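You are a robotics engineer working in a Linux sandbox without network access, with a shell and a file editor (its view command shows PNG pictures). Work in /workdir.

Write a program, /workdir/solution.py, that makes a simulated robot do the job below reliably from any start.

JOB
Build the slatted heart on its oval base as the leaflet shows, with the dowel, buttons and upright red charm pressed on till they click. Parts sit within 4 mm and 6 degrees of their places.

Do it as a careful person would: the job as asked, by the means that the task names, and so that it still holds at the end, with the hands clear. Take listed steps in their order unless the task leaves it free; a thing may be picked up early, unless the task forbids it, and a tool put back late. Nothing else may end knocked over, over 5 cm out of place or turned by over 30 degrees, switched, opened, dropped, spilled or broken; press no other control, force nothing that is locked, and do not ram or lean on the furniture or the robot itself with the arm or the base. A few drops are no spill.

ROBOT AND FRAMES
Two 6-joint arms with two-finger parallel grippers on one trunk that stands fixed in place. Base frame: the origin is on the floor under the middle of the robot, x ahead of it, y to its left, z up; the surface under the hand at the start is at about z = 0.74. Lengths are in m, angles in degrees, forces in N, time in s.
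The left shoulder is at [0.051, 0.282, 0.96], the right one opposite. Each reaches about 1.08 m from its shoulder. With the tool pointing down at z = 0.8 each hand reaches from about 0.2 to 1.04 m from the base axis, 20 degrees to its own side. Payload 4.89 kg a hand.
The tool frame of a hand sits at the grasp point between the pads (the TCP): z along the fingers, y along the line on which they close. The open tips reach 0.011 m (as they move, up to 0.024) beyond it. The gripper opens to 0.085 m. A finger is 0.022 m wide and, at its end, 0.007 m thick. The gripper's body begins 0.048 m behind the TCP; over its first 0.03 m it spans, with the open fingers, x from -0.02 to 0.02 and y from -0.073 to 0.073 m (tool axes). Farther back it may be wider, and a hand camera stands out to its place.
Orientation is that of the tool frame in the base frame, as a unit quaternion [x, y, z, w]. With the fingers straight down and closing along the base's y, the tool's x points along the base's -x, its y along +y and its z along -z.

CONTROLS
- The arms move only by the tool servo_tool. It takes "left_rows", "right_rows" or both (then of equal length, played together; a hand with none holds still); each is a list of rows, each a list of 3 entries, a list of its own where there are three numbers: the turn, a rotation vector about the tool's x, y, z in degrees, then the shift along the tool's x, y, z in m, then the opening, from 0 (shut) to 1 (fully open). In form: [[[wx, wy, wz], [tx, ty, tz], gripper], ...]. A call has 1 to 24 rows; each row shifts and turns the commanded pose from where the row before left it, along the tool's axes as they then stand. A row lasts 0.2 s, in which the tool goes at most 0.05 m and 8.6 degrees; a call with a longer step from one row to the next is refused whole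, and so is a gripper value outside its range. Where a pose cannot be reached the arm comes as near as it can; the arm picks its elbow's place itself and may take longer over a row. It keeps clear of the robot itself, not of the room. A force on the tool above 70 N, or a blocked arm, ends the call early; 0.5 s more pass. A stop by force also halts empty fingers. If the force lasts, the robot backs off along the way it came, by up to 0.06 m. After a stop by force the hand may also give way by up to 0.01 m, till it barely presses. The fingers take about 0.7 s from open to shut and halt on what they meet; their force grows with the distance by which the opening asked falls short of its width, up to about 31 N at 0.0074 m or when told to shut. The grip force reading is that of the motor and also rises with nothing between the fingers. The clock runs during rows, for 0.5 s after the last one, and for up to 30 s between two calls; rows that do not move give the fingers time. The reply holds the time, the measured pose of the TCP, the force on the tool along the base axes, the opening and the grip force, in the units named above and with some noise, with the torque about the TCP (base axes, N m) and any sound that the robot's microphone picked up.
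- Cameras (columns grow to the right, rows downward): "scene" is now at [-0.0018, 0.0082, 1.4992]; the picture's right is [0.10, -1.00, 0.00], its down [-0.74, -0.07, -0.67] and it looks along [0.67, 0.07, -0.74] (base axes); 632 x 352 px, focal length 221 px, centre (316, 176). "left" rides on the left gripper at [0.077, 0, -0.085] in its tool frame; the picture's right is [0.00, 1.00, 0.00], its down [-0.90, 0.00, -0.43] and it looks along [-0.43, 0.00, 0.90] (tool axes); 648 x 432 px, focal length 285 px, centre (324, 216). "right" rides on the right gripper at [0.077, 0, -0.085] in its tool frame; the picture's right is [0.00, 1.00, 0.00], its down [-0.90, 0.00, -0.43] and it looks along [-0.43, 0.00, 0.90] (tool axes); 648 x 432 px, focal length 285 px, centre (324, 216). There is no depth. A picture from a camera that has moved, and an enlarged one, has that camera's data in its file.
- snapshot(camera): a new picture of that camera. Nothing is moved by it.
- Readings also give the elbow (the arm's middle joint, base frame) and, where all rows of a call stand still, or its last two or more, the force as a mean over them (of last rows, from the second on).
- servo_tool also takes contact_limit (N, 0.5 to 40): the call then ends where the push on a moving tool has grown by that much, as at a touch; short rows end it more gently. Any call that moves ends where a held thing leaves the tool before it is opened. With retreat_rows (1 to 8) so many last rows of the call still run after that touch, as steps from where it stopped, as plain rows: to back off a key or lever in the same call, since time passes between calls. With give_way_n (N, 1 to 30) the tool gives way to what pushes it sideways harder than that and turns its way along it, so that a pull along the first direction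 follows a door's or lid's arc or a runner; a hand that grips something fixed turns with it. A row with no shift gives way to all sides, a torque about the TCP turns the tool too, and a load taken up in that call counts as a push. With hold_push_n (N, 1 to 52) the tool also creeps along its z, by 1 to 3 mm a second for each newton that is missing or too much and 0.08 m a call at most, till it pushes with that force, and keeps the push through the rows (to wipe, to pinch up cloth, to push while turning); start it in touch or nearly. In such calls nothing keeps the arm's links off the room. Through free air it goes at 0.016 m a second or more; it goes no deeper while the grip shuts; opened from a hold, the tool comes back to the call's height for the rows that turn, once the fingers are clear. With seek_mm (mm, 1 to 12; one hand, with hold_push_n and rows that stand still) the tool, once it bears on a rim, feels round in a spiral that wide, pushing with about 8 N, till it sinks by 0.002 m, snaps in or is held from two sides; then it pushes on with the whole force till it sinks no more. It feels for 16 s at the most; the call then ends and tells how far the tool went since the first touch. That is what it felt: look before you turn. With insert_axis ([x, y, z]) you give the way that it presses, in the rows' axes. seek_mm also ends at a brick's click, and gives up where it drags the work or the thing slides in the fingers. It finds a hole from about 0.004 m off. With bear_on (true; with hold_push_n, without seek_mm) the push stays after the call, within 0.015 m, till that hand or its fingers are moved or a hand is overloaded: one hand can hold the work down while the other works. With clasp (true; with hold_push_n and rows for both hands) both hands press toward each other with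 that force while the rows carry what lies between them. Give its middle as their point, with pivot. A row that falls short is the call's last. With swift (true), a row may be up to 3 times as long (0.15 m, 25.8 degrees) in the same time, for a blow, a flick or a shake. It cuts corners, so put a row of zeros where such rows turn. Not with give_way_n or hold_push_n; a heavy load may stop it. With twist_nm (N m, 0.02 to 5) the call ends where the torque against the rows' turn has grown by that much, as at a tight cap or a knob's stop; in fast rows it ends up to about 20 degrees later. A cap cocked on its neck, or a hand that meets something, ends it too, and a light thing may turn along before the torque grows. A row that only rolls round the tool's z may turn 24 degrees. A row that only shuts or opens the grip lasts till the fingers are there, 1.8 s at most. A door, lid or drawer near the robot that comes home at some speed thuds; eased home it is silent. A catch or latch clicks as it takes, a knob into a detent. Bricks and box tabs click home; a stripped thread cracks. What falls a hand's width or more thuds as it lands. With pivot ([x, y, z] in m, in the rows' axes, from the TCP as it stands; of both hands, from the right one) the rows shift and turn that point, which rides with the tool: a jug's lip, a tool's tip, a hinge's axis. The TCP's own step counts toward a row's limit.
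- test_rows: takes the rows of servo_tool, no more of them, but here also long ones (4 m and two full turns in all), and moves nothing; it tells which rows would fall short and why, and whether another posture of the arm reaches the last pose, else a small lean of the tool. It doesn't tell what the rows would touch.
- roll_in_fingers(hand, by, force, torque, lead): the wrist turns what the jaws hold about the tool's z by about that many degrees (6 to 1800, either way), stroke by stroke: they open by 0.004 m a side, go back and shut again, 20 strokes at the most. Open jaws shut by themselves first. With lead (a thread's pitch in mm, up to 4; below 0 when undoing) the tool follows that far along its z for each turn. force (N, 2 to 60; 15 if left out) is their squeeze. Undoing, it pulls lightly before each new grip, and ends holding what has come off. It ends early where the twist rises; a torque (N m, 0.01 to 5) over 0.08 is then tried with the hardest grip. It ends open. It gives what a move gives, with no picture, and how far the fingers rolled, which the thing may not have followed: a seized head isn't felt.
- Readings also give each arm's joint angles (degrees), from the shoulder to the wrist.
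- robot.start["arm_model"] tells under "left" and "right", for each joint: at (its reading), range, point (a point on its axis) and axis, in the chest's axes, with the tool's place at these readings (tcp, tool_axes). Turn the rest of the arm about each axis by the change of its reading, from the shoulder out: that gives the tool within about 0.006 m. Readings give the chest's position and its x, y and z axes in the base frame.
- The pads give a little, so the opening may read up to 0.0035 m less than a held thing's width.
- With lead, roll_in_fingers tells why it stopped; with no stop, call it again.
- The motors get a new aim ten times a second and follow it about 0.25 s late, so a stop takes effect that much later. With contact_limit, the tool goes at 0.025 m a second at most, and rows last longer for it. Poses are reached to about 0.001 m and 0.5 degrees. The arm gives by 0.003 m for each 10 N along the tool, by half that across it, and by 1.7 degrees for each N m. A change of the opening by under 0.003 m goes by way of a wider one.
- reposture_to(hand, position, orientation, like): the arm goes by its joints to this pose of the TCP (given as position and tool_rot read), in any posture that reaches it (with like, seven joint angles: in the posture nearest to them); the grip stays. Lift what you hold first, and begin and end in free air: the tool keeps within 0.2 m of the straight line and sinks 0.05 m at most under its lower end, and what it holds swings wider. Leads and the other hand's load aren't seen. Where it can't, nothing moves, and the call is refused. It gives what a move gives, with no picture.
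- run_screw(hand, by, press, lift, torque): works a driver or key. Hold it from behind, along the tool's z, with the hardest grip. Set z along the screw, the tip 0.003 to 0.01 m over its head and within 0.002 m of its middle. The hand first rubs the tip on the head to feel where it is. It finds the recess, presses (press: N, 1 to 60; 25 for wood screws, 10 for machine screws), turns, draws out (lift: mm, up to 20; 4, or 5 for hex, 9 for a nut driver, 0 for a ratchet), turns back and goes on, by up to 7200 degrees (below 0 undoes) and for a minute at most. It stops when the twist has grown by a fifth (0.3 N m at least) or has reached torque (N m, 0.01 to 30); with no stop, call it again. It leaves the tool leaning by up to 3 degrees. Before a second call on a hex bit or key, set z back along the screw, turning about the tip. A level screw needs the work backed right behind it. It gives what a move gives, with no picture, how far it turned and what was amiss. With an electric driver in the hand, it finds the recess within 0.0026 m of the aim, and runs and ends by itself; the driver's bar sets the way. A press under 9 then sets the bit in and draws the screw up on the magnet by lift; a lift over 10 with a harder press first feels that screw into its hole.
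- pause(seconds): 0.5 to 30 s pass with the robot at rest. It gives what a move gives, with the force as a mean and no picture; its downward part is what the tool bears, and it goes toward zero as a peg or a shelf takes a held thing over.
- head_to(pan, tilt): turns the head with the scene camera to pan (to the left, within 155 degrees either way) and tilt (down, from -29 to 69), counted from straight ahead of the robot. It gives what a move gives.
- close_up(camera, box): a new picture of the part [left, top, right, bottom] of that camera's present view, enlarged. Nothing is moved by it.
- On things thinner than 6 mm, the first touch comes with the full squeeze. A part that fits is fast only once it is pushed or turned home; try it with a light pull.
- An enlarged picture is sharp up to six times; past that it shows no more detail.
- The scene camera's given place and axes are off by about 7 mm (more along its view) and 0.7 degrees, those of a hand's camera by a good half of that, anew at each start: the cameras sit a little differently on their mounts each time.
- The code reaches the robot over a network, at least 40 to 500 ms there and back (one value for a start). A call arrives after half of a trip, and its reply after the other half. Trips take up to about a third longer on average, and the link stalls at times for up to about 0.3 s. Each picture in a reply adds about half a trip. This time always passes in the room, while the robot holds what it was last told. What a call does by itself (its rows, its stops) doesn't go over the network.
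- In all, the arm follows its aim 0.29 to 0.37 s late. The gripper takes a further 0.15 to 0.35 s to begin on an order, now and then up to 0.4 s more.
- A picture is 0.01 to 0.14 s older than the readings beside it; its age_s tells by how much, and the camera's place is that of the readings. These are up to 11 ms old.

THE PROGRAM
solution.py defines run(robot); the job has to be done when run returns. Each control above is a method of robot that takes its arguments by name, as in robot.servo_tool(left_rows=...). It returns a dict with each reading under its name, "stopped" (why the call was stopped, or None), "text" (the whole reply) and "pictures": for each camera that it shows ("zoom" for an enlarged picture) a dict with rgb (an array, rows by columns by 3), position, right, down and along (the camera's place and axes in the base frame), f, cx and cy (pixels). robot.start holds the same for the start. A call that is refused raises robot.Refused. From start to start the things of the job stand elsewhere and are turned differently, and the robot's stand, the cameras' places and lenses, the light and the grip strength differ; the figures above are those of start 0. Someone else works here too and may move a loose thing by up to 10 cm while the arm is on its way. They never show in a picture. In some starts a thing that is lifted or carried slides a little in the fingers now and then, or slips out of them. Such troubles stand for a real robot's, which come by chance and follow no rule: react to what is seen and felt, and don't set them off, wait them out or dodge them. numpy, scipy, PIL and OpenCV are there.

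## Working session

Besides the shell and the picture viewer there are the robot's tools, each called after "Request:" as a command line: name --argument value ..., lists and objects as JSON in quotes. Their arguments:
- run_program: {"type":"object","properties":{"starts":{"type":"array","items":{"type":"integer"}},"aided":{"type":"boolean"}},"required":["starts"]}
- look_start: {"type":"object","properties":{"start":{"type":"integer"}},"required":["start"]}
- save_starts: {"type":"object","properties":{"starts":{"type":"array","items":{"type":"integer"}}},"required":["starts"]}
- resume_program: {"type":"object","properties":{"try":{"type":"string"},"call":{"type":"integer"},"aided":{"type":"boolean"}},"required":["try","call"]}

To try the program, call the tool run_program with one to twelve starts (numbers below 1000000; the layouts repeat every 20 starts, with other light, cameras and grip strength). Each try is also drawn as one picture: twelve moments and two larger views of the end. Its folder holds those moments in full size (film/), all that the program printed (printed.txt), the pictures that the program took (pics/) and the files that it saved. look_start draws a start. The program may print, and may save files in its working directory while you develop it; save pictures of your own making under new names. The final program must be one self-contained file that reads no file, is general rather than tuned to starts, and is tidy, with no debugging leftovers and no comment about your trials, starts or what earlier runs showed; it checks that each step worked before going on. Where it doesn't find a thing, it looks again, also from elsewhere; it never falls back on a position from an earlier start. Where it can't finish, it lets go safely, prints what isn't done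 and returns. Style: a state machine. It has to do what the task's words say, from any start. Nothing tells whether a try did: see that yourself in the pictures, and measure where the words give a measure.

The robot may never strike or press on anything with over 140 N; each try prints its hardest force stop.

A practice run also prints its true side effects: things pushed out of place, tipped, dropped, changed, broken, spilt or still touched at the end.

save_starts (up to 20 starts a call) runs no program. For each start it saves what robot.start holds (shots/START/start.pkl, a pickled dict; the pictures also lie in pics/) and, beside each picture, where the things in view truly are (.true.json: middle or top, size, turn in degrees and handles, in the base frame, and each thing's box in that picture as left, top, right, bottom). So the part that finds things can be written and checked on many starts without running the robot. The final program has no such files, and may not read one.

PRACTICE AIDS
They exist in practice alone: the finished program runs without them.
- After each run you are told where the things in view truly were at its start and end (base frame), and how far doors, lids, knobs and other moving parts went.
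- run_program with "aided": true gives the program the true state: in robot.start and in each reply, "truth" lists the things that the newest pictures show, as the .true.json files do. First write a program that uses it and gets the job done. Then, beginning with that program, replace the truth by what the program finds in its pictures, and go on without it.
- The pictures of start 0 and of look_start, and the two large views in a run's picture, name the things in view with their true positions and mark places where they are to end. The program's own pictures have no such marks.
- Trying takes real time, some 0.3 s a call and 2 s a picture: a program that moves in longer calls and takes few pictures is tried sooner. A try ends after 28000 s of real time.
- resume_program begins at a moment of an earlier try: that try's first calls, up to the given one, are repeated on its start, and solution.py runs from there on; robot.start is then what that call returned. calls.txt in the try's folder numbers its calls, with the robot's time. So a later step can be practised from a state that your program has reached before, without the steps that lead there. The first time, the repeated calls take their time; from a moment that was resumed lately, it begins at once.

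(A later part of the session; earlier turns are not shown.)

```bash
cd /workdir; ls; wc -l dev/src/*.py; ls runs | tail -5; cat dev/build.sh; cat dev/hook.py
```

```text
dev
pics
runs
shots
solution.py
start0
tmp_sheet.py
  123 dev/src/10_geometry.py
  218 dev/src/20_body.py
   91 dev/src/25_shapes.py
  208 dev/src/30_vision.py
  209 dev/src/35_parts.py
  118 dev/src/37_spotting.py
  119 dev/src/38_scene.py
  222 dev/src/39_planner.py
  186 dev/src/40_arm.py
  376 dev/src/50_cell.py
  154 dev/src/60_job.py
 2024 total
033_start9
034_start9
035_start20
035_start9
036_start9
#!/bin/bash
# build.sh [extra files...]  -> solution.py
cd /workdir
cat dev/src/*.py "$@" > solution.py
python3 -c "import ast;ast.parse(open('solution.py').read())"


# ---- dev hooks
import pickle,time as _time,os
np.set_printoptions(precision=2,suppress=True,linewidth=220)
import builtins
_log=open('log.txt','w')
def print(*a):
    builtins.print(*a,file=_log,flush=True)
    if str(a[0])[:3] in('Cou','END','Not','!!!'): builtins.print(*[str(x)[:150] for x in a])
LOG=[];NCALL=[0];JOB=[None]
def vdict(v): return dict(rgb=v.rgb.astype('uint8'),f=v.f,centre=v.centre,tool=v.tool,camera=v.camera,gap=v.gap)
_call=Link.call
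def call(self,control,**a):
    NCALL[0]+=1;r=_call(self,control,**a)
    h='left' if 'left_rows' in a or a.get('hand')=='left' else 'right'
    if 'contact_limit' in a or r['stopped'] or r.get('heard') or 'hold_push_n' in a:
        print(f"   #{NCALL[0]} t{r['time']} {h[0]} n{len(a.get(h+'_rows',[]))} p",np.array(r[h+'_position'])*1000,'F',r[h+'_wrist_force'],'g',r[h+'_finger_gap'],r.get('heard',''),(r['stopped'] or '')[:18].replace('stopped in','STOP'),(r['stopped'] or '').split(':')[-1][:60] if 'as much as' not in (r['stopped'] or 'as much as') else '','| o',np.array(r[OTHER[h]+'_position'])*1000)
    return r
Link.call=call
_pic=Link.picture
def pic(self,*a,**k): NCALL[0]+=1;return _pic(self,*a,**k)
Link.picture=pic
_fit=fit;NF=[0];_seen={}
def fit(sights,guess,spread,search=0.0,reach=1.5):
    r=_fit(sights,guess,spread,search,reach)
    import sys
    who=sys._getframe(1).f_code.co_name
    if who=='<genexpr>' or who=='<listcomp>': who=sys._getframe(2).f_code.co_name
    if who in('calibrate','find_trays','find_leaflet'): return r
    NF[0]+=1
    print(f'  fit{NF[0]} #{NCALL[0]} {who} s{r.support:.2f} d',difference(guess,r.pose),'at',place(r.pose).round(1))
    v,layers,cover=sights[0];im=(255*(v.rgb/255)**.75).astype('uint8')
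    P,N=outline_samples(v,layers,r.pose,cover)
    if len(P):
        px=v.project(apply(r.pose,P));m,c=nearest_edges(cv2.GaussianBlur(v.rgb,(0,0),.9),px,N,3)
        for p,mm,cc in zip(px,m,c): im[int(round(p[1])),int(round(p[0]))]=(0,255,0) if abs(mm)<1.2 and cc>4 else (255,0,255)
    if globals().get('KEEP',True) and (not _seen.get('v') is v):
        pickle.dump(dict(view=vdict(v),cover=None if cover is None else np.packbits(cover>0),guess=guess,pose=r.pose,layers=pack(layers),spread=spread),open(f'v{NF[0]:03d}.pkl','wb'))
    _seen['v']=v
    cv2.imwrite(f'f{NF[0]:03d}_{who}.jpg',im[...,::-1],[1,92])
    return r
def pack(layers): return [([(type(s).__name__,s.__dict__) for s in l.shapes],l.pose,l.counts) for l in layers]
def kind_name(k): return k and k.name
KINDS={k.name:k for k in(*PARTS,HOLDER,DOWEL,STAND,*globals().get('ODD_KINDS',()))}
def dump(job,state):
    c=job.cell;s=c.scene
    return dict(call=NCALL[0],state=state,step=job.step,site=job.site,steadier=c.steadier and c.steadier.hand,arm=job.arm and job.arm.hand,
      arms={h:dict(aim=a.aim,opening=a.opening,mount=a.mount,held=kind_name(a.held),hold=a.hold,width=a.width,held_gap=a.held_gap) for h,a in c.arms.items()},
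      lens={h:dict(f=l['f'],cx=l['cx'],cy=l['cy']) for h,l in c.link.lens.items()},
      scene=s and dict(trays=[t.pose for t in s.trays],leaflet=s.leaflet.pose,dih=s.dowel_in_holder,loose=[(t.kind.name,t.pose,t.quality) for t in s.loose],built=[(t.kind.name,t.pose) for t in s.built]))
def wrap_state(name):
    f=getattr(Job,name)
    def g(self):
        t=_time.process_time()
        if name=='choose':
            LOG.append(dump(self,name));pickle.dump(LOG,open('states.pkl','wb'))
        print(f"== {name} step {self.step} #{NCALL[0]} t{self.cell.link.last['time']} cpu{t:.0f}")
        return f(self)
    setattr(Job,name,g)
for _s in State:
    if _s is not State.DONE and hasattr(Job,_s.name.lower()): wrap_state(_s.name.lower())
def restore(robot,d):
    robot.start['pictures']={h:dict(d['lens'][h],rgb=np.zeros((432,648,3))) for h in HANDS}
    if 'left_position' not in robot.start: robot.start.update(robot.pause(seconds=.5),pictures=robot.start['pictures'])
    job=Job(robot);c=job.cell;NCALL[0]=d['call']
    for h,a in c.arms.items():
        a.__dict__.update(d['arms'][h]);a.held=KINDS.get(a.held)
    q=d['scene'];s=c.scene=Scene([Thing(TRAY,p) for p in q['trays']],q['leaflet']);s.dowel_in_holder=q['dih']
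    s.loose=[Thing(KINDS[n],p,k) for n,p,k in q['loose']];s.built=[Thing(KINDS[n],p) for n,p in q['built']]
    job.step,job.site=d['step'],d['site'];c.steadier=c.arms.get(d['steadier']);job.arm=c.arms.get(d['arm']);c.steady_pose=c.steadier and c.steadier.pose
    return job
def run(robot):
    if globals().get('RESUME'):
        import base64
        job=restore(robot,pickle.loads(base64.b64decode(RESUME)));job.run(State.CHOOSE)
    else:
        job=Job(robot);job.run()
    print('END step',job.step,'calls',NCALL[0],'t',job.cell.link.last['time'])
```

```bash
cd /workdir; cat dev/src/10_*.py dev/src/20_*.py
```

```text
"""Builds the slatted heart in the leaflet's order, as a state machine.

Lengths are in millimetres and angles in degrees; poses are 4 x 4 matrices.
"""
import copy
import enum
import itertools
from dataclasses import dataclass, field

import cv2
import numpy as np
from scipy.spatial.distance import cdist
from scipy.spatial.transform import Rotation

TABLE = 740.0
X, Y, Z = np.eye(3)


class Trouble(Exception):
    """A step did not work out; the state machine decides what follows."""


# ------------------------------------------------------------------ geometry

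def shift(*offset):
    pose = np.eye(4)
    pose[:3, 3] = np.hstack(offset)
    return pose


def turn(axis, degrees):
    pose = np.eye(4)
    pose[:3, :3] = Rotation.from_rotvec(np.radians(degrees) * axis).as_matrix()
    return pose


def nudge(step):
    """The pose for a shift followed by a rotation vector, six numbers."""
    return shift(step[:3]) @ turn(np.asarray(step[3:]), 1.0)


def difference(start, end):
    """The six numbers that nudge the first pose into the second."""
    relative = inverse(start) @ end
    return np.r_[relative[:3, 3], Rotation.from_matrix(relative[:3, :3]).as_rotvec(degrees=True)]


def inverse(pose):
    return np.linalg.inv(pose)


def apply(pose, points):
    return np.asarray(points, float) @ pose[:3, :3].T + pose[:3, 3]


def place(pose):
    return pose[:3, 3]


def heading(pose):
    return np.degrees(np.arctan2(pose[1, 0], pose[0, 0]))


def length(vectors):
    return np.linalg.norm(vectors, axis=-1)


def unit(vectors):
    return vectors / np.maximum(length(vectors), 1e-9)[..., None]


def wrap(angle, period=360.0):
    return (angle + period / 2) % period - period / 2


def flat(x, y, z, yaw=0.0):
    return shift(x, y, z) @ turn(Z, yaw)


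def downward(point, side, tilt):
    """A tool pose that points down, its camera toward the side and raised by the tilt."""
    return shift(point) @ turn(Z, side) @ turn(Y, -tilt) @ turn(X, 180)


def straight(start, end, step=45.0, swing=8.0):
    """Poses on the straight way between two poses, without the first."""
    way = difference(start, end)
    count = int(max(1, np.ceil(length(way[:3]) / step), np.ceil(length(way[3:]) / swing)))
    return [start @ nudge(way * k / count) for k in range(1, count + 1)]


@dataclass
class Box:
    """An obstacle: a box of these half sizes, grown all round by the rounding."""
    pose: np.ndarray
    half: tuple
    rounding: float = 0.0

    def moved(self, pose):
        return Box(pose @ self.pose, self.half, self.rounding)

    @property
    def top(self):
        return self.pose[2, 3] + np.abs(self.pose[2, :3]) @ self.half + self.rounding

    def distance(self, points):
        outside = np.abs((points - place(self.pose)) @ self.pose[:3, :3]) - self.half
        return length(np.maximum(outside, 0)) + np.minimum(outside.max(-1), 0) - self.rounding

    def balls(self):
        """Balls (x, y, z, radius) along the box's edges."""
        ticks = [np.linspace(-h, h, 1 + int(np.ceil(h / 9))) for h in self.half]
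        grid = np.array(list(itertools.product(*ticks)))
        on_edge = (np.abs(grid) > np.array(self.half) - 0.01).sum(1) >= 2
        return np.c_[apply(self.pose, grid[on_edge]), np.full(on_edge.sum(), self.rounding)]


def box(x, y, z, rounding=0.0):
    """A box from the ranges that it spans."""
    spans = np.array([x, y, z], float)
    return Box(shift(spans.mean(1)), tuple(np.ptp(spans, axis=1) / 2 - rounding), rounding)


# ------------------------------------------------- the arms' reach and bulk

HANDS = ("left", "right")
MIRROR = {"left": np.array([1.0, -1.0, 1.0]), "right": np.ones(3)}
SHOULDER = np.array([60.0, -420.0, 960.0])
UPPER_ARM, FOREARM, SIDESTEP, WRIST, TOOL = 425.0, 392.0, 134.0, 100.0, 242.0
JOINT_LOW = np.array([-165.0, -90.0, 10.0, -62.0, -165.0, -171.0])
JOINT_HIGH = np.array([165.0, 108.0, 158.0, 269.0, 165.0, 171.0])
JOINT_COST = np.array([1.6, 1.6, 1.2, 0.9, 0.9, 0.6])
WRIST_STRAIGHT = 14.0
FULL_GAP = 85.0
NOMINAL_MOUNT = shift(77, 0, -85) @ turn(Y, -25.47) @ turn(Z, 90)
TRUNK = [box((-200, 175), (-600, 600), (700, 800)), box((-80, 20), (-50, 50), (800, 1600), 45)]


def fingertip(gap):
    """How far the fingertips reach beyond the grasp point."""
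    return np.interp(gap, [0, 17, 26, 34, 43, 51, 60, 68, 77, 85],
                     [24.0, 24.35, 24.0, 23.4, 22.3, 20.95, 19.1, 17.0, 14.1, 11.0])


def joints_for(hand, poses, flipped=False):
    """Joint angles for tool poses; rows of NaN where the arm cannot take the pose."""
    poses = np.reshape(poses, (-1, 4, 4))
    x, z, tcp = (poses[:, :3, k] * MIRROR[hand] for k in (0, 2, 3))
    centre = tcp - TOOL * z - SHOULDER
    sign = -1.0 if flipped else 1.0
    with np.errstate(invalid="ignore"):
        pan = np.arctan2(centre[:, 1], centre[:, 0]) - np.arcsin(SIDESTEP / length(centre[:, :2]))
        out = np.c_[np.cos(pan), np.sin(pan), np.zeros(len(pan))]
        side = np.cross(Z, out)
        link = sign * unit(np.cross(z, side))
        wrist = centre - WRIST * link
        reach, rise = (wrist * out).sum(1), wrist[:, 2]
        elbow = np.arccos((reach ** 2 + rise ** 2 - UPPER_ARM ** 2 - FOREARM ** 2)
                          / (2 * UPPER_ARM * FOREARM))
        lift = np.arctan2(reach, rise) - np.arctan2(FOREARM * np.sin(elbow),
                                                    UPPER_ARM + FOREARM * np.cos(elbow))
        pitch = lift + elbow - np.arctan2(-link[:, 2], (link * out).sum(1))
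        bend = sign * np.arccos(np.clip((z * side).sum(1), -1, 1))
        roll = np.arctan2((np.cross(x, link) * z).sum(1), -(link * x).sum(1))
        joints = np.degrees(np.c_[pan, lift, elbow, pitch, bend, roll])
        joints[:, 3] = wrap(joints[:, 3] - 104) + 104
        usable = ((joints > JOINT_LOW) & (joints < JOINT_HIGH)).all(1)
        usable &= np.abs(joints[:, 4]) > WRIST_STRAIGHT + 3
    joints[~usable] = np.nan
    return joints


def forward(hand, joints):
    """Tool poses and the centres of the balls that stand for the arm's links."""
    pan, lift, elbow, pitch, bend, roll = np.radians(np.reshape(joints, (-1, 6))).T[..., None]
    out = np.cos(pan) * X + np.sin(pan) * Y
    side = np.cross(Z, out)
    upper = UPPER_ARM * (np.sin(lift) * out + np.cos(lift) * Z)
    lower = FOREARM * (np.sin(lift + elbow) * out + np.cos(lift + elbow) * Z)
    link = np.cos(lift + elbow - pitch) * out - np.sin(lift + elbow - pitch) * Z
    z = np.cos(bend) * side + np.sin(bend) * np.cross(side, link)
    x = -np.cos(roll) * link - np.sin(roll) * np.cross(z, link)
    wrist = SHOULDER + upper + lower + SIDESTEP * side
    centre = wrist + WRIST * link
    balls = [SHOULDER + 138 * side + k * upper for k in np.linspace(0, 1, 7)]
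    balls += [SHOULDER + 7 * side + upper + k * lower for k in np.linspace(0, 1, 9)]
    balls += [wrist - k * side for k in (150, 85, 42)]
    balls += [wrist + k * link for k in (-25, 15, 55)]
    balls += [centre + k * z for k in (-25, 10, 45, 80)]
    mirror = MIRROR[hand]
    poses = np.tile(np.eye(4), (len(pan), 1, 1))
    poses[:, :3, 0], poses[:, :3, 2] = x * mirror, z * mirror
    poses[:, :3, 1] = np.cross(z * mirror, x * mirror)
    poses[:, :3, 3] = (centre + TOOL * z) * mirror
    return poses, np.stack(balls, 1) * mirror


LINK_RADII = np.array([72] + [62] * 5 + [72] * 2 + [52] * 8 + [47] * 6 + [43] * 4, float)
UPPER_LINKS, FOREARM_LINKS = 7, 16


def finger_balls(gap):
    """Balls (x, y, z, radius) that stand for the two fingers, in the tool's frame."""
    tip, balls = fingertip(gap), []
    for side in (-1, 1):
        pad = gap / 2
        balls += [(x, side * (pad + 3.5), tip - z, 3.5)
                  for x in (-7.5, -2.5, 2.5, 7.5) for z in (3.5, 9, 15, 22, 32)]
        balls += [(x, side * (pad + y), tip, 0) for x in (-11, 11) for y in (0, 7)]
        balls += [(x, side * (pad + 7), tip - z, 6) for x in (-3, 3) for z in (12, 19, 27)]
    return np.array(balls)


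def hand_balls(gap):
    """Balls that stand for the finger links, the gripper's body and the camera."""
    balls = [(0, y, -68, 20) for y in (-24, 0, 24)] + [(0, 0, -102, 39), (0, 0, -130, 41)]
    balls += [(82, y, -96, 17) for y in (-4, 4)] + [(56, 0, -111, 12)]
    balls += [(-42, 0, z, 15) for z in (-84, -104)]
    for side in (-1, 1):
        root = np.array([0, side * (gap / 2 + 10), fingertip(gap) - 41])
        knee = np.array([0, side * (gap / 2 + 26), fingertip(gap) - 52])
        elbow = np.array([0, side * (55 + gap / 12), -68 - gap / 6])
        ways = ((root, (0, side * 13, -62), 9, 10), (knee, elbow, 4, 11), (root, knee, 4, 10),
                (elbow, (0, side * 30, -88), 4, 13))
        for start, end, wide, radius in ways:
            for point in np.linspace(start, end, 3):
                balls += [(x, point[1], point[2], radius) for x in (-wide, wide)]
    return np.array(balls, float)


def carried(poses, balls):
    return np.einsum("nij,kj->nki", poses[:, :3, :3], balls[:, :3]) + poses[:, None, :3, 3]


def room_around(points, radii, boxes):
    """For each set of balls, the least distance to any of the boxes; exact up to 40 mm."""
    room = np.full(len(points), 40.0)
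    if not boxes:
        return room
    poses, half = np.array([piece.pose for piece in boxes]), np.array([piece.half for piece in boxes])
    reach = (np.abs(poses[:, :3, :3]) @ half[..., None])[..., 0] + [[piece.rounding + 40] for piece in boxes]
    low, high = (points - radii[:, None]).min(1), (points + radii[:, None]).max(1)
    near = ((low[:, None] < poses[:, :3, 3] + reach) & (high[:, None] > poses[:, :3, 3] - reach)).all(2)
    for k in np.flatnonzero(near.any(0)):
        sets = near[:, k]
        room[sets] = np.minimum(room[sets], (boxes[k].distance(points[sets]) - radii).min(1))
    return room


class Space:
    """The room that one arm has among the obstacles, with what it holds."""

    def __init__(self, hand, gap, boxes, other_arm, load=()):
        self.hand, self.gap, self.boxes, self.other_arm = hand, gap, boxes, other_arm
        self.fence = None
        self.fingers, self.body = finger_balls(gap), hand_balls(gap)
        self.load = np.vstack([np.zeros((0, 4))] + [piece.balls() for piece in load])

    def room(self, joints, fingers_meet=None):
        """Least clearance in each posture; the fingers count against the given boxes only."""
        poses, links = forward(self.hand, joints)
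        body = carried(poses, self.body)
        small = np.vstack([self.fingers, self.load])
        tips = carried(poses, small)
        bulk = np.concatenate([links[:, UPPER_LINKS:], body], 1)
        radii = np.r_[LINK_RADII[UPPER_LINKS:], self.body[:, 3]]
        table = box((100, 2000), (-2000, 2000), (0, TABLE))
        rooms = [room_around(links[:, UPPER_LINKS:], LINK_RADII[UPPER_LINKS:] + 6,
                             self.boxes + TRUNK + [table]),
                 room_around(links[:, :UPPER_LINKS], LINK_RADII[:UPPER_LINKS], TRUNK[1:]),
                 room_around(body, self.body[:, 3] + 3, self.boxes + TRUNK + [table]),
                 room_around(tips, small[:, 3],
                             self.boxes + TRUNK + [table] if fingers_meet is None else fingers_meet)]
        whole = np.concatenate([links[:, :UPPER_LINKS], bulk, tips[:, ::3]], 1)
        sizes = np.r_[LINK_RADII[:UPPER_LINKS], radii, small[::3, 3]]
        apart = cdist(whole.reshape(-1, 3), self.other_arm[:, :3]) - self.other_arm[:, 3]
        rooms.append((apart.min(1).reshape(len(poses), -1) - sizes).min(1))
        first = len(LINK_RADII)
        own = length(whole[:, first:, None] - links[:, None, :FOREARM_LINKS]) - LINK_RADII[:FOREARM_LINKS]
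        rooms.append((own.min(2) - sizes[first:]).min(1))
        return np.min(rooms, 0)

    def between(self, start, end, step):
        count = int(np.ceil((np.abs(end - start) * JOINT_COST).max() / step)) + 1
        return np.linspace(start, end, max(count, 2))

    def route(self, start, goal, margin=14.0):
        """Postures that lead from start to goal by straight joint moves, or None."""
        ends = np.array([start, goal])
        scant = np.minimum(self.room(ends) - 1, margin)

        def free(a, b):
            way = self.between(a, b, 1.6)
            points = forward(self.hand, way)[0][:, :3, 3]
            if self.fence is not None and ((points < self.fence[0]) | (points > self.fence[1])).any():
                return False
            away = np.abs((way[:, None] - ends) * JOINT_COST).max(2)
            wanted = np.minimum(margin, (scant + 0.8 * np.maximum(away - 2, 0)).min(1))
            return all((self.room(way[k::4]) >= wanted[k::4]).all() for k in range(min(4, len(way))))

        if free(start, goal):
            return [start, goal]
        rises = [[self.raised(end, rise) for end in ends] for rise in (50, 110, 180, 260)]
        for above_start, above_goal in rises:
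            for via in ([above_start], [above_goal], [above_start, above_goal]):
                path = [start] + via + [goal]
                if not np.isnan(via).any() and all(map(free, path, path[1:])):
                    return path
        return self.search(start, goal, free)

    def raised(self, joints, rise):
        pose = shift(-0.3 * rise, 0, rise) @ forward(self.hand, joints)[0][0]
        return joints_for(self.hand, pose, joints[4] < 0)[0]

    @staticmethod
    def search(start, goal, free):
        """Grows a tree from either end till the two meet, then cuts the corners."""
        dice = np.random.default_rng(1)
        low = np.maximum(np.minimum(start, goal) - 40, JOINT_LOW)
        high = np.minimum(np.maximum(start, goal) + 40, JOINT_HIGH)
        trees = [[start]], [[goal]]
        for attempt in range(400):
            grown, other = trees[attempt % 2], trees[1 - attempt % 2]
            aim = dice.uniform(low, high)
            branch = min(grown, key=lambda path: length((path[-1] - aim) * JOINT_COST))
            step = aim - branch[-1]
            tip = branch[-1] + step * min(1, dice.uniform(8, 45) / length(step * JOINT_COST))
            if abs(tip[4]) < WRIST_STRAIGHT + 3 or not free(branch[-1], tip):
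                continue
            grown.append(branch + [tip])
            nearest = min(other, key=lambda path: length((path[-1] - tip) * JOINT_COST))
            if free(tip, nearest[-1]):
                path = (grown[-1] + nearest[::-1])[::1 - 2 * (attempt % 2)]
                short = [0]
                while short[-1] < len(path) - 1:
                    ahead = range(len(path) - 1, short[-1] + 1, -1)
                    short.append(next((k for k in ahead if free(path[short[-1]], path[k])), short[-1] + 1))
                return [path[k] for k in short]
        return None
```

```bash
cd /workdir; cat dev/src/40_*.py
```

```text
# ----------------------------------------------------------- moving an arm

class Arm:
    """One arm with its gripper and camera. It remembers the pose that it was last told."""

    def __init__(self, link, hand):
        self.link, self.hand = link, hand
        self.aim = self.pose
        self.opening = min(self.gap, FULL_GAP)
        self.mount = NOMINAL_MOUNT
        self.held, self.hold, self.width, self.held_gap = None, None, None, None

    def reading(self, name):
        return self.link.last[f"{self.hand}_{name}"]

    @property
    def pose(self):
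        pose = shift(1000 * np.array(self.reading("position")))
        pose[:3, :3] = Rotation.from_quat(self.reading("tool_rot")).as_matrix()
        return pose

    @property
    def joints(self):
        return np.delete(self.reading("joint angles"), 2)

    @property
    def gap(self):
        return 1000 * self.reading("finger_gap")

    @property
    def force(self):
        return np.array(self.link.last.get(f"{self.hand}_mean force") or self.reading("wrist_force"))

    def balls(self):
        return arm_balls(self.hand, self.joints, self.gap)

    def follow(self, poses, still=0, **options):
        """Plays the poses as rows; returns why the robot stopped early, or None."""
        poses = list(poses)
        poses += [poses[-1] if poses else self.aim] * still
        for first in range(0, len(poses), 24):
            rows = []
            for pose in poses[first:first + 24]:
                step = difference(self.aim, pose)
                rows.append([step[3:].round(5).tolist(), (step[:3] / 1000).round(7).tolist(),
                             float(self.opening / FULL_GAP)])
                self.aim = pose
            reply = self.link.call("servo_tool", **{f"{self.hand}_rows": rows}, **options)
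            astray = difference(self.aim, self.pose)
            if "hold_push_n" in options or length(astray[:3]) > 15:
                self.aim = self.pose
            if reply["stopped"]:
                return reply["stopped"]
        return None

    def slide(self, goal, step=45.0, still=0, **options):
        return self.follow(straight(self.aim, goal, step), still, **options)

    def lift(self, rise, step=30.0):
        return self.slide(shift(0, 0, rise) @ self.aim, step)

    def set_gap(self, gap):
        self.opening = float(np.clip(gap, 0, FULL_GAP))
        self.follow([], still=1)

    def settle(self, goal, within=0.4, free=None):
        """Corrects the pose by the readings; the direction named free does not count."""
        for _ in range(4):
            miss = place(goal) - place(self.pose)
            if free is not None:
                miss -= free * (miss @ free)
            if length(miss) < within and length(difference(self.pose, goal)[3:]) < 0.5:
                break
            self.aim = self.pose
            self.slide(goal, still=1)
        self.aim = self.pose

    def feel(self, goal, limit, step):
        """Creeps toward the goal till something pushes back; returns how far it fell short."""
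        ahead = unit(place(goal) - place(self.aim))
        self.slide(goal, step, contact_limit=limit)
        return (place(goal) - place(self.pose)) @ ahead

    def seek(self, outward):
        """Bears on what is ahead and feels round for the way in."""
        self.follow([], still=3, hold_push_n=8, seek_mm=3, insert_axis=(-outward @ self.aim[:3, :3]).tolist())

    def press(self, outward, force):
        """Pushes on in small steps till something clicks or holds with this force."""
        clicks = self.link.clicks
        for _ in range(12):
            self.slide(shift(-1.3 * outward) @ self.aim, 1, still=3)
            if self.link.clicks > clicks or self.force @ outward > force:
                break

    def take(self, kind, hold, grip):
        """Notes what the fingers have shut on; they centre it and square it up."""
        nearest = min((hold @ spin for spin in kind.spins),
                      key=lambda pose: length(difference(pose, inverse(grip.pose))[3:]))
        slip = difference(np.eye(4), nearest @ grip.pose) * (1, 0, 1, 0, 1, 0)
        self.held, self.hold = kind, nudge(slip) @ inverse(grip.pose)
        self.width, self.held_gap = grip.width, self.gap

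    def travel(self, path, pace=1.0):
        """Goes through the postures; returns why the robot stopped early, or None."""
        joints = np.vstack([np.linspace(a, b, 2 + int(np.abs(b - a).max() * 2))
                            for a, b in zip(path, path[1:])])
        poses = forward(self.hand, joints)[0]
        bent = np.abs(joints[:, 4]) > WRIST_STRAIGHT
        bent[[0, -1]] = True
        rows, last = [], 0
        for k in np.flatnonzero(bent)[1:]:
            if not bent[k - 1]:
                stopped = self.follow(rows) or self.swing_wrist(poses[k], joints[k])
                if stopped:
                    return stopped
                rows, last = [], k
                continue
            step = difference(poses[last], poses[k])
            share = max(length(step[:3]) / 36, length(step[3:]) / 6.5,
                        np.abs(joints[k] - joints[last]).max() / 9)
            if share > pace or k == len(joints) - 1 or not bent[k + 1]:
                rows += straight(rows[-1] if rows else self.aim, poses[k], 48, 8.4)
                last = k
        return self.follow(rows, still=1)

    def swing_wrist(self, pose, joints):
        """Takes the wrist through its straight position, which rows cannot do."""
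        reply = self.link.call(
            "reposture_to", hand=self.hand, position=(place(pose) / 1000).tolist(),
            orientation=Rotation.from_matrix(pose[:3, :3]).as_quat().tolist(),
            like=np.insert(joints, 2, 0).tolist())
        self.aim = self.pose if reply["stopped"] else pose
        return reply["stopped"]

    def view(self, points=None, border=0.0):
        """A picture from the hand's camera, enlarged to the points if there are any."""
        if points is None:
            picture = self.link.picture("snapshot", self.hand, camera=self.hand)
        else:
            window = window_around(self.pose @ self.mount, self.link.lens[self.hand], points, border)
            picture = self.link.picture("close_up", "zoom", camera=self.hand, box=window)
        axes = np.array([picture["right"], picture["down"], picture["along"]]).T
        tool = self.pose
        tool[:3, :3] = Rotation.from_matrix(axes).as_matrix() @ NOMINAL_MOUNT[:3, :3].T
        return View(picture, tool, self.mount, self.gap)

    def calibrate(self):
        """Finds how the camera sits on the hand from the look of its own fingers."""
        sights = []
        for gap in (17, 50, FULL_GAP):
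            self.set_gap(gap)
            self.follow([], still=1)
            view = self.view(apply(self.pose, [(11, -50, -25), (11, 50, -25), (11, 0, 26), (10, 0, -54)]), 9)
            view.camera = NOMINAL_MOUNT
            sights.append((view, gripper_edges(view.gap), None))
        best = max((fit(sights, shift(depth * NOMINAL_MOUNT[:3, 2]), (5, 5, 5, 0.4, 0.4, 0.4), search=8)
                    for depth in (-7, -2, 2, 7)), key=lambda found: found.support)
        if best.support > 0.75:
            self.mount = inverse(best.pose) @ NOMINAL_MOUNT
        return best.support > 0.75


class Link:
    """The connection to the robot: its newest readings and the clicks that it has heard."""

    def __init__(self, robot):
        self.robot, self.last, self.clicks = robot, robot.start, 0
        self.lens = {hand: robot.start["pictures"][hand] for hand in HANDS}
        self.arms = {hand: Arm(self, hand) for hand in HANDS}

    def call(self, control, **arguments):
        try:
            self.last = getattr(self.robot, control)(**arguments)
        except self.robot.Refused as refusal:
            raise Trouble(f"{control} was refused: {refusal}") from refusal
        self.clicks += "snap" in str(self.last.get("heard", ""))
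        if self.last["stopped"]:
            for arm in self.arms.values():
                arm.aim = arm.pose
        return self.last

    def picture(self, control, name, **arguments):
        return getattr(self.robot, control)(**arguments)["pictures"][name]
```

```bash
cd /workdir; cat dev/src/50_*.py
```

```text
# -------------------------------------------------------------------- skills

SURVEY_POSES = {hand: [downward((x, y, 1180), 180, tilt) for x, tilt in ((640, -8), (370, 0))]
                for hand, y in zip(HANDS, (200, -260))}
UNSEEN = box((150, 1400), (-800, 800), (TABLE, 1020))
LOOK_DIRECTIONS = [(side, tilt) for tilt in (0, -20, 20, -40) for side in (180, 135, 225, 90, 270)]


class Missing(Trouble):
    """A thing is not where it was last known to be."""

    def __init__(self, kind, point):
        super().__init__(f"the {kind.name} is not where it was")
        self.kind, self.point = kind, point


class Cell:
    """Both arms and what is known of the table, with the skills that the job is made of."""

    def __init__(self, robot):
        self.link = Link(robot)
        self.arms = self.link.arms
        self.scene, self.steadier, self.steady_pose, self.strained = None, None, None, False

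    def other(self, arm):
        return self.arms[OTHER[arm.hand]]

    def planner(self, arm):
        other = self.other(arm)
        return Planner(self.scene, arm.hand, other.balls() if other is self.steadier else None)

    # Getting about.

    def route(self, arm, joints):
        """A free way to the posture; with a load, if possible one that stays over the table."""
        boxes = self.scene.obstacles() if self.scene else [UNSEEN]
        load = Thing(arm.held, arm.hold).boxes() if arm.held else ()
        space = Space(arm.hand, max(arm.gap, arm.opening), boxes, self.other(arm).balls(), load)
        if arm.held:
            ends = forward(arm.hand, [arm.joints, joints])[0][:, :3, 3]
            space.fence = (np.minimum(np.r_[self.scene.low + (40, 0), TABLE], ends.min(0) - 12),
                           np.maximum(np.r_[self.scene.high + (80, 0), TABLE + 340], ends.max(0) + 40))
            path = space.route(arm.joints, joints)
            if path:
                return path
            space.fence = None
        return space.route(arm.joints, joints)

    def move(self, arm, joints):
        if np.abs(arm.joints - joints).max() < 0.5:
            return
        path = self.route(arm, joints)
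        if path is None:
            raise Trouble(f"the {arm.hand} arm finds no free way")
        stopped = arm.travel(path)
        self.check_hold(arm)
        if stopped:
            raise Trouble(stopped)

    def park(self, arm):
        self.move(arm, PARKED[arm.hand])

    def go(self, arm, joints):
        if self.other(arm) is not self.steadier:
            self.park(self.other(arm))
        self.move(arm, joints)

    def check_hold(self, arm):
        if arm.held and arm.gap < arm.held_gap - 4:
            kind, arm.held = arm.held, None
            raise Missing(kind, place(arm.pose))

    # Looking.

    def cover(self, arm, view, depth=np.inf, things=()):
        """Where the arms, what the hand holds and the things hide what lies at this depth."""
        balls = self.other(arm).balls()
        canvas = draw_balls(view, balls[view.depth(balls[:, :3]) < depth], gripper_cover(view))
        things = [*things, Thing(arm.held, view.tool @ arm.hold)] if arm.held else things
        layers = [layer for thing in things for layer in thing.layers()]
        if layers:
            canvas[cv2.dilate(draw(view, layers, np.eye(4))[0], np.ones((11, 11))) > 0] = 255
        return canvas

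    def look(self, arm):
        view = arm.view()
        return view, self.cover(arm, view)

    def overlook(self, arm, point):
        """Looks at a place on the table from above; returns whether the arm could."""
        joints = self.planner(arm).look_at(point, 380, LOOK_DIRECTIONS)
        if joints is None:
            return False
        if not arm.held:
            arm.opening = FULL_GAP
        self.go(arm, joints)
        self.scene.update(*self.look(arm))
        return True

    def search(self, kinds, near=None):
        """Looks over the table, from the given place outward, till no part of these kinds is lacking."""
        scene = self.scene
        (front, right), (back, left) = scene.low, scene.high
        points = [np.array([x, y, TABLE]) for x in (back + 60, (front + back) / 2, front + 20)
                  for y in np.linspace(right + 40, left - 60, 4)]
        if near is not None:
            points = sorted([np.r_[near[:2], TABLE], *points], key=lambda point: length(point - near))
        for point in points:
            if near is None and all(len(scene.all(kind)) >= scene.still_needed(kind) for kind in kinds):
                return
            near = None
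            arms = sorted(self.arms.values(), key=lambda arm: (arm.hand == "left") != (point[1] > 0))
            any(self.overlook(arm, point) for arm in arms if arm is not self.steadier)

    def locate(self, arm, thing):
        """Measures a loose thing from close by."""
        kind = thing.kind
        layers = HOLDER.layers + [ROD] if kind is DOWEL else kind.layers
        corners = points_of(thing.layers())
        view = arm.view(corners[corners[:, 2] < TABLE + 100], 16)
        nearer = [other for other in self.scene.loose + self.scene.built if other is not thing
                  and other.kind is not HOLDER and length((place(other.pose) - place(thing.pose))[:2]) < 200]
        sights = [(view, layers, self.cover(arm, view, view.depth(place(thing.pose)), nearer))]
        turns = {CHARM: (0, -14, 14), PURPLE: (0, 180), DOWEL: (0, -12, 12)}.get(kind, (0,))
        spread = (8, 8, 0.01, 0.01, 0.01, 0 if kind.round else 6)
        found = max((fit(sights, thing.pose @ turn(Z, angle), spread, search=12) for angle in turns),
                    key=lambda found: found.support)
        if found.support < 0.55:
            self.scene.forget(thing)
            raise Missing(kind, place(thing.pose))
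        self.scene.displace(thing, found.pose)

    def find_stand(self, arms):
        """Measures the stand from above with the first of the arms that can look there."""
        stand = self.scene.find_built(STAND)
        for arm in arms:
            if self.overlook(arm, place(stand.pose)):
                return self.locate(arm, stand)
        raise Trouble("the stand cannot be seen")

    def measure_hold(self, arm):
        """Corrects how the part sits in the fingers. The camera judges depth poorly, so that is
        left as it was unless the part has plainly slid; upright parts slide along their axis."""
        tip = np.array([0, 0, fingertip(arm.gap) - 5])
        upright = arm.held in (DOWEL, BEAD)
        axis = -arm.hold[:3, 2] if upright else tip - place(arm.mount)
        anchor = shift(tip) @ turn(Y, np.degrees(np.arctan2(axis[0], axis[2])))
        part = Thing(arm.held, inverse(anchor) @ arm.hold)
        corners = points_of(part.layers())
        view = arm.view(apply(arm.pose @ anchor, corners[length(corners) < 130]), 10)
        sights = [(view, part.layers(), gripper_cover(view))]
        guess = view.tool @ anchor
        best = fit(sights, guess, (0.05, 0.5, 3, 0.1, 0.02, 0.1) if upright else (3, 0.5, 0.05, 0.1, 0.3, 0.1))
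        slid = abs(difference(guess, best.pose)[0]) > 0.8
        if slid or best.support < 0.85:
            loose = max((fit(sights, guess @ shift(way), (3, 0.5, 3, 0.1, 1, 0.1), search=5)
                         for way in ((0, 0, 0), (0, 0, 5), (-5, 0, 0), (5, 0, 0))), key=lambda found: found.support)
            best = loose if slid or loose.support > best.support + 0.1 else best
        if best.support > 0.6:
            arm.hold = inverse(view.tool) @ best.pose @ part.pose

    def measure_host(self, arm, seat):
        """Measures what the held part goes on: first all of it, then the seat enlarged."""
        host = self.scene.host(seat)
        back = inverse(host.pose)
        riders = self.scene.riders(host)
        spread = (6, 0.5, 6, 0.5, 4, 0.5) if seat.in_front else (8, 8, 0.01, 0.1, 0.1, 5)
        if seat.kind is FRAME:
            spread = (8, 0.01, 0.01, 0.01, 0.01, 0.01)
        view = arm.view(points_of(self.scene.shown(riders, riders)), 10)
        cover = self.cover(arm, view, view.depth(place(host.pose)) - 30)
        layers = [layer.moved(back) for layer in self.scene.shown(riders, riders)]
        whole = fit([(view, layers, cover)], host.pose, spread, search=10)
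        if whole.support < 0.45:
            raise Missing(host.kind, place(host.pose))
        self.scene.displace(host, whole.pose)

        mouth = seat.out(host.pose, seat.travel)
        view = arm.view(apply(mouth, seat.contacts), 45 if seat.kind in SLATS else 25)
        cover = self.cover(arm, view, view.depth(place(host.pose)) - 30)
        layers = [layer.moved(inverse(host.pose)) for layer in self.scene.shown(riders, [host])]
        close = fit([(view, layers, cover)], host.pose, (1, min(1, 2 * spread[1]), 0.01, 0.01, 0.01, 0.01), reach=1.2)
        if close.support > 0.4:
            self.scene.displace(host, close.pose)

    # Handling.

    def pick(self, arm, thing, options):
        """Takes a thing by one of the grips, which come with the strokes that are to follow."""
        planner = self.planner(arm)
        plan = planner.fetch(thing, options)
        for _ in range(3):
            if not plan:
                break
            arm.opening = plan.stroke.gap
            self.go(arm, plan.stroke.joints)
            self.locate(arm, thing)
            same = [option for option in options if option[0] is plan.grip]
            plan = planner.fetch(thing, same, arm.joints) or planner.fetch(thing, options, arm.joints)
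            if plan and np.abs(plan.stroke.joints - arm.joints).max() < 17:
                return self.grasp(arm, plan)
        raise Trouble(f"the {thing.kind.name} cannot be gripped where it lies")

    def grasp(self, arm, plan):
        thing, goal, width = plan.thing, plan.stroke.pose, plan.grip.width
        ahead = goal @ shift(0, 0, -APPROACH)
        arm.opening = plan.stroke.gap
        arm.slide(ahead)
        near = goal @ shift(0, 0, -min(width, 30) - 4)
        arm.slide(near, 15, still=1)
        arm.settle(near, free=goal[:3, 2])
        short = arm.feel(goal, 6, 3)
        if short > (DEEP_GRIP + 0.5 if thing.kind in SLATS and plan.grip.cost < SHALLOW_COST else 2):
            arm.slide(ahead, 15)
            raise Missing(thing.kind, place(thing.pose))
        arm.set_gap(width - 10)
        if abs(arm.gap + 1.5 - width) > 3.5:
            arm.set_gap(plan.stroke.gap)
            arm.slide(ahead, 15)
            raise Missing(thing.kind, place(thing.pose))
        arm.take(thing.kind, inverse(arm.pose) @ thing.pose, plan.grip)
        self.scene.loose.remove(thing)
        self.scene.dowel_in_holder &= thing.kind is not DOWEL
        arm.lift(18, 6)
        arm.lift(APPROACH - 18, 21)
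        self.check_hold(arm)

    def release(self, arm, gap):
        """Lets go of what the hand holds and draws the hand back."""
        arm.held = None
        arm.set_gap(gap)
        arm.slide(arm.aim @ shift(0, 0, -20), 10)
        arm.slide(arm.aim @ shift(0, 0, 20 - APPROACH), 20, still=1)

    def put(self, arm, spots):
        """Lays what the hand holds on the first of these spots that it can reach."""
        planner = self.planner(arm)
        for spot in spots:
            thing = Thing(arm.held, spot)
            stroke = planner.put(thing, arm.hold, arm.width)
            if stroke:
                break
        else:
            raise Trouble(f"there is no place to lay the {arm.held.name}")
        self.go(arm, joints_for(arm.hand, shift(0, 0, APPROACH) @ stroke.pose)[0])
        arm.slide(shift(0, 0, 16) @ stroke.pose, 15, still=1)
        arm.settle(shift(0, 0, 16) @ stroke.pose, free=Z)
        arm.feel(shift(0, 0, -0.5) @ stroke.pose, 5, 2)
        self.check_hold(arm)
        self.scene.loose.append(thing)
        self.release(arm, stroke.gap)
        return thing

    def relocate(self, thing, spots):
        """Moves a loose thing to one of the spots, with whichever hand can."""
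        for spot in spots[:40:3]:
            for arm in sorted(self.arms.values(), key=lambda arm: (arm.hand == "left") != (thing.pose[1, 3] > 0)):
                planner = Planner(self.scene.with_heart(self.scene.built, [other for other in self.scene.loose if other is not thing]), arm.hand)
                puts = [(grip, planner.put(Thing(thing.kind, spot), inverse(grip.pose), grip.width))
                        for grip in thing.kind.grips]
                options = [option for option in puts if option[1]]
                if planner.fetch(thing, options):
                    self.pick(arm, thing, options)
                    return self.put(arm, [spot, *spots])
        raise Trouble(f"the {thing.kind.name} cannot be moved")

    def mount(self, arm, seat):
        """Brings the held part to its seat and leaves it there."""
        stroke = self.planner(arm).mount(seat, arm.hold, arm.width)
        if not stroke:
            raise Trouble(f"the {seat.kind.name} cannot be mounted as it is held")
        self.go(arm, stroke.joints)
        clicks = self.link.clicks
        for aside in (0, 0, 1.6, -1.6):
            if self.steadier:
                self.steadier.settle(self.steady_pose, 2)
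            self.measure_hold(arm)
            self.measure_host(arm, seat)
            seated = self.scene.host(seat).pose @ seat.pose
            goal = min((seated @ spin @ inverse(arm.hold) for spin in seat.kind.spins),
                       key=lambda pose: length(difference(arm.pose, pose)[3:]))
            outward = seated[:3, :3] @ seat.axis
            if self.insert(arm, seat, shift(aside * np.cross(goal[:3, 1], outward)) @ goal, outward):
                break
            arm.slide(shift((seat.travel + LOOK_GAP) * outward) @ goal, 10, still=1)
            self.check_hold(arm)
        else:
            raise Trouble(f"the {seat.kind.name} does not go on")
        if seat.clicks and self.link.clicks == clicks:
            arm.press(outward, seat.force)
        self.release(arm, arm.width + 7)
        return self.link.clicks > clicks

    def insert(self, arm, seat, goal, outward):
        """Feels the part into its seat, as far as the fingers allow; returns whether it went in."""
        def left():
            return (place(arm.pose) - place(goal)) @ outward

        def advance(to, step):
            return left() < to + 1 or arm.feel(shift((to - left()) * outward) @ arm.aim, 5, step) < 1.8

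        last = 2.0 if seat.clicks else 0.3
        if seat.kind in SLATS:
            tips = apply(inverse(arm.hold), [(x, 0, fingertip(arm.gap)) for x in (-10, 10)])
            last = max(3.5 - tips[:, 2].min(), 4.0)
        before = shift((seat.travel + 7) * outward) @ goal
        arm.slide(before, 15, still=1)
        arm.settle(before, free=outward)
        clicks = self.link.clicks
        if not advance(max(seat.travel - 8, last), 1) and left() > seat.travel - 4:
            print("stopped", left())
            arm.seek(outward)
            self.strained = True
        if left() < seat.travel - 5 and advance(8, 4):
            advance(last, 1.5)
        self.check_hold(arm)
        print("left", left())
        return left() < last + 2.5 or self.link.clicks > clicks

    def push_home(self, arm, seat):
        """Pushes a part that hangs in its seat with the shut fingers; returns whether it clicked."""
        seated = self.scene.host(seat).pose @ seat.pose
        outward, clicks = seated[:3, 2], self.link.clicks
        leading_corner = (-np.clip(40 * outward @ arm.aim[:3, 0], -8, 8), 0, fingertip(0))
        goal = shift(apply(seated, (0, 0, seat.kind.bulk[0].top)) - apply(arm.aim, leading_corner)) @ arm.aim
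        arm.opening = 0.0
        arm.slide(shift(30 * outward) @ goal, 15, still=3)
        arm.slide(shift(14 * outward) @ goal, 10, still=1)
        arm.settle(shift(14 * outward) @ goal, 0.8, outward)
        arm.feel(shift(outward) @ goal, 3, 1.5)
        arm.press(outward, seat.force)
        arm.slide(shift(APPROACH * outward) @ goal, 15)
        arm.set_gap(FULL_GAP)
        return self.link.clicks > clicks

    def misfit(self, arm, seat):
        """Looks how far a part sits from its place, in millimetres and degrees; None if it does not show."""
        thing = Thing(seat.kind, self.scene.host(seat).pose @ seat.pose)
        view = arm.view(points_of(thing.layers()), 14)
        layers = [ROD] if seat.kind is DOWEL else seat.kind.layers
        sight = (view, layers, self.cover(arm, view, view.depth(place(thing.pose)) - 30))
        found = fit([sight], thing.pose, (2, 2, 2, 0.3, 0.3, 0 if seat.kind.round else 2), search=5)
        off = difference(thing.pose, found.pose)
        return (length(off[:3]), length(off[3:])) if found.support > 0.55 else None

    def steady(self, arm):
        """Takes hold of the frame from behind, so that parts can be pushed on it."""
        if self.steadier is arm and not self.strained:
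            return
        self.unsteady()
        self.find_stand([arm])
        stroke = self.planner(arm).steady()
        if not stroke:
            raise Trouble("the frame cannot be held")
        arm.opening = stroke.gap
        self.go(arm, stroke.joints)
        near = stroke.pose @ shift(0, 0, -35)
        arm.slide(near, 15, still=1)
        arm.settle(near, free=near[:3, 2])
        if arm.feel(stroke.pose, 5, 4) > 2:
            arm.slide(stroke.pose @ shift(0, 0, -APPROACH), 15)
            raise Missing(STAND, place(self.scene.find_built(STAND).pose))
        for gap in (75, 71, 67, 58):
            arm.set_gap(gap)
        self.steadier, self.steady_pose, self.strained = arm, arm.pose, False
        if abs(arm.gap - 66.5) > 3.5:
            self.unsteady()
            raise Missing(STAND, place(self.scene.find_built(STAND).pose))
        self.scene.displace(self.scene.find_built(FRAME), self.scene.find_built(STAND).pose @ FRAME_SEAT.pose)

    def unsteady(self):
        if self.steadier:
            arm, self.steadier = self.steadier, None
            self.release(arm, FULL_GAP - 3)
```

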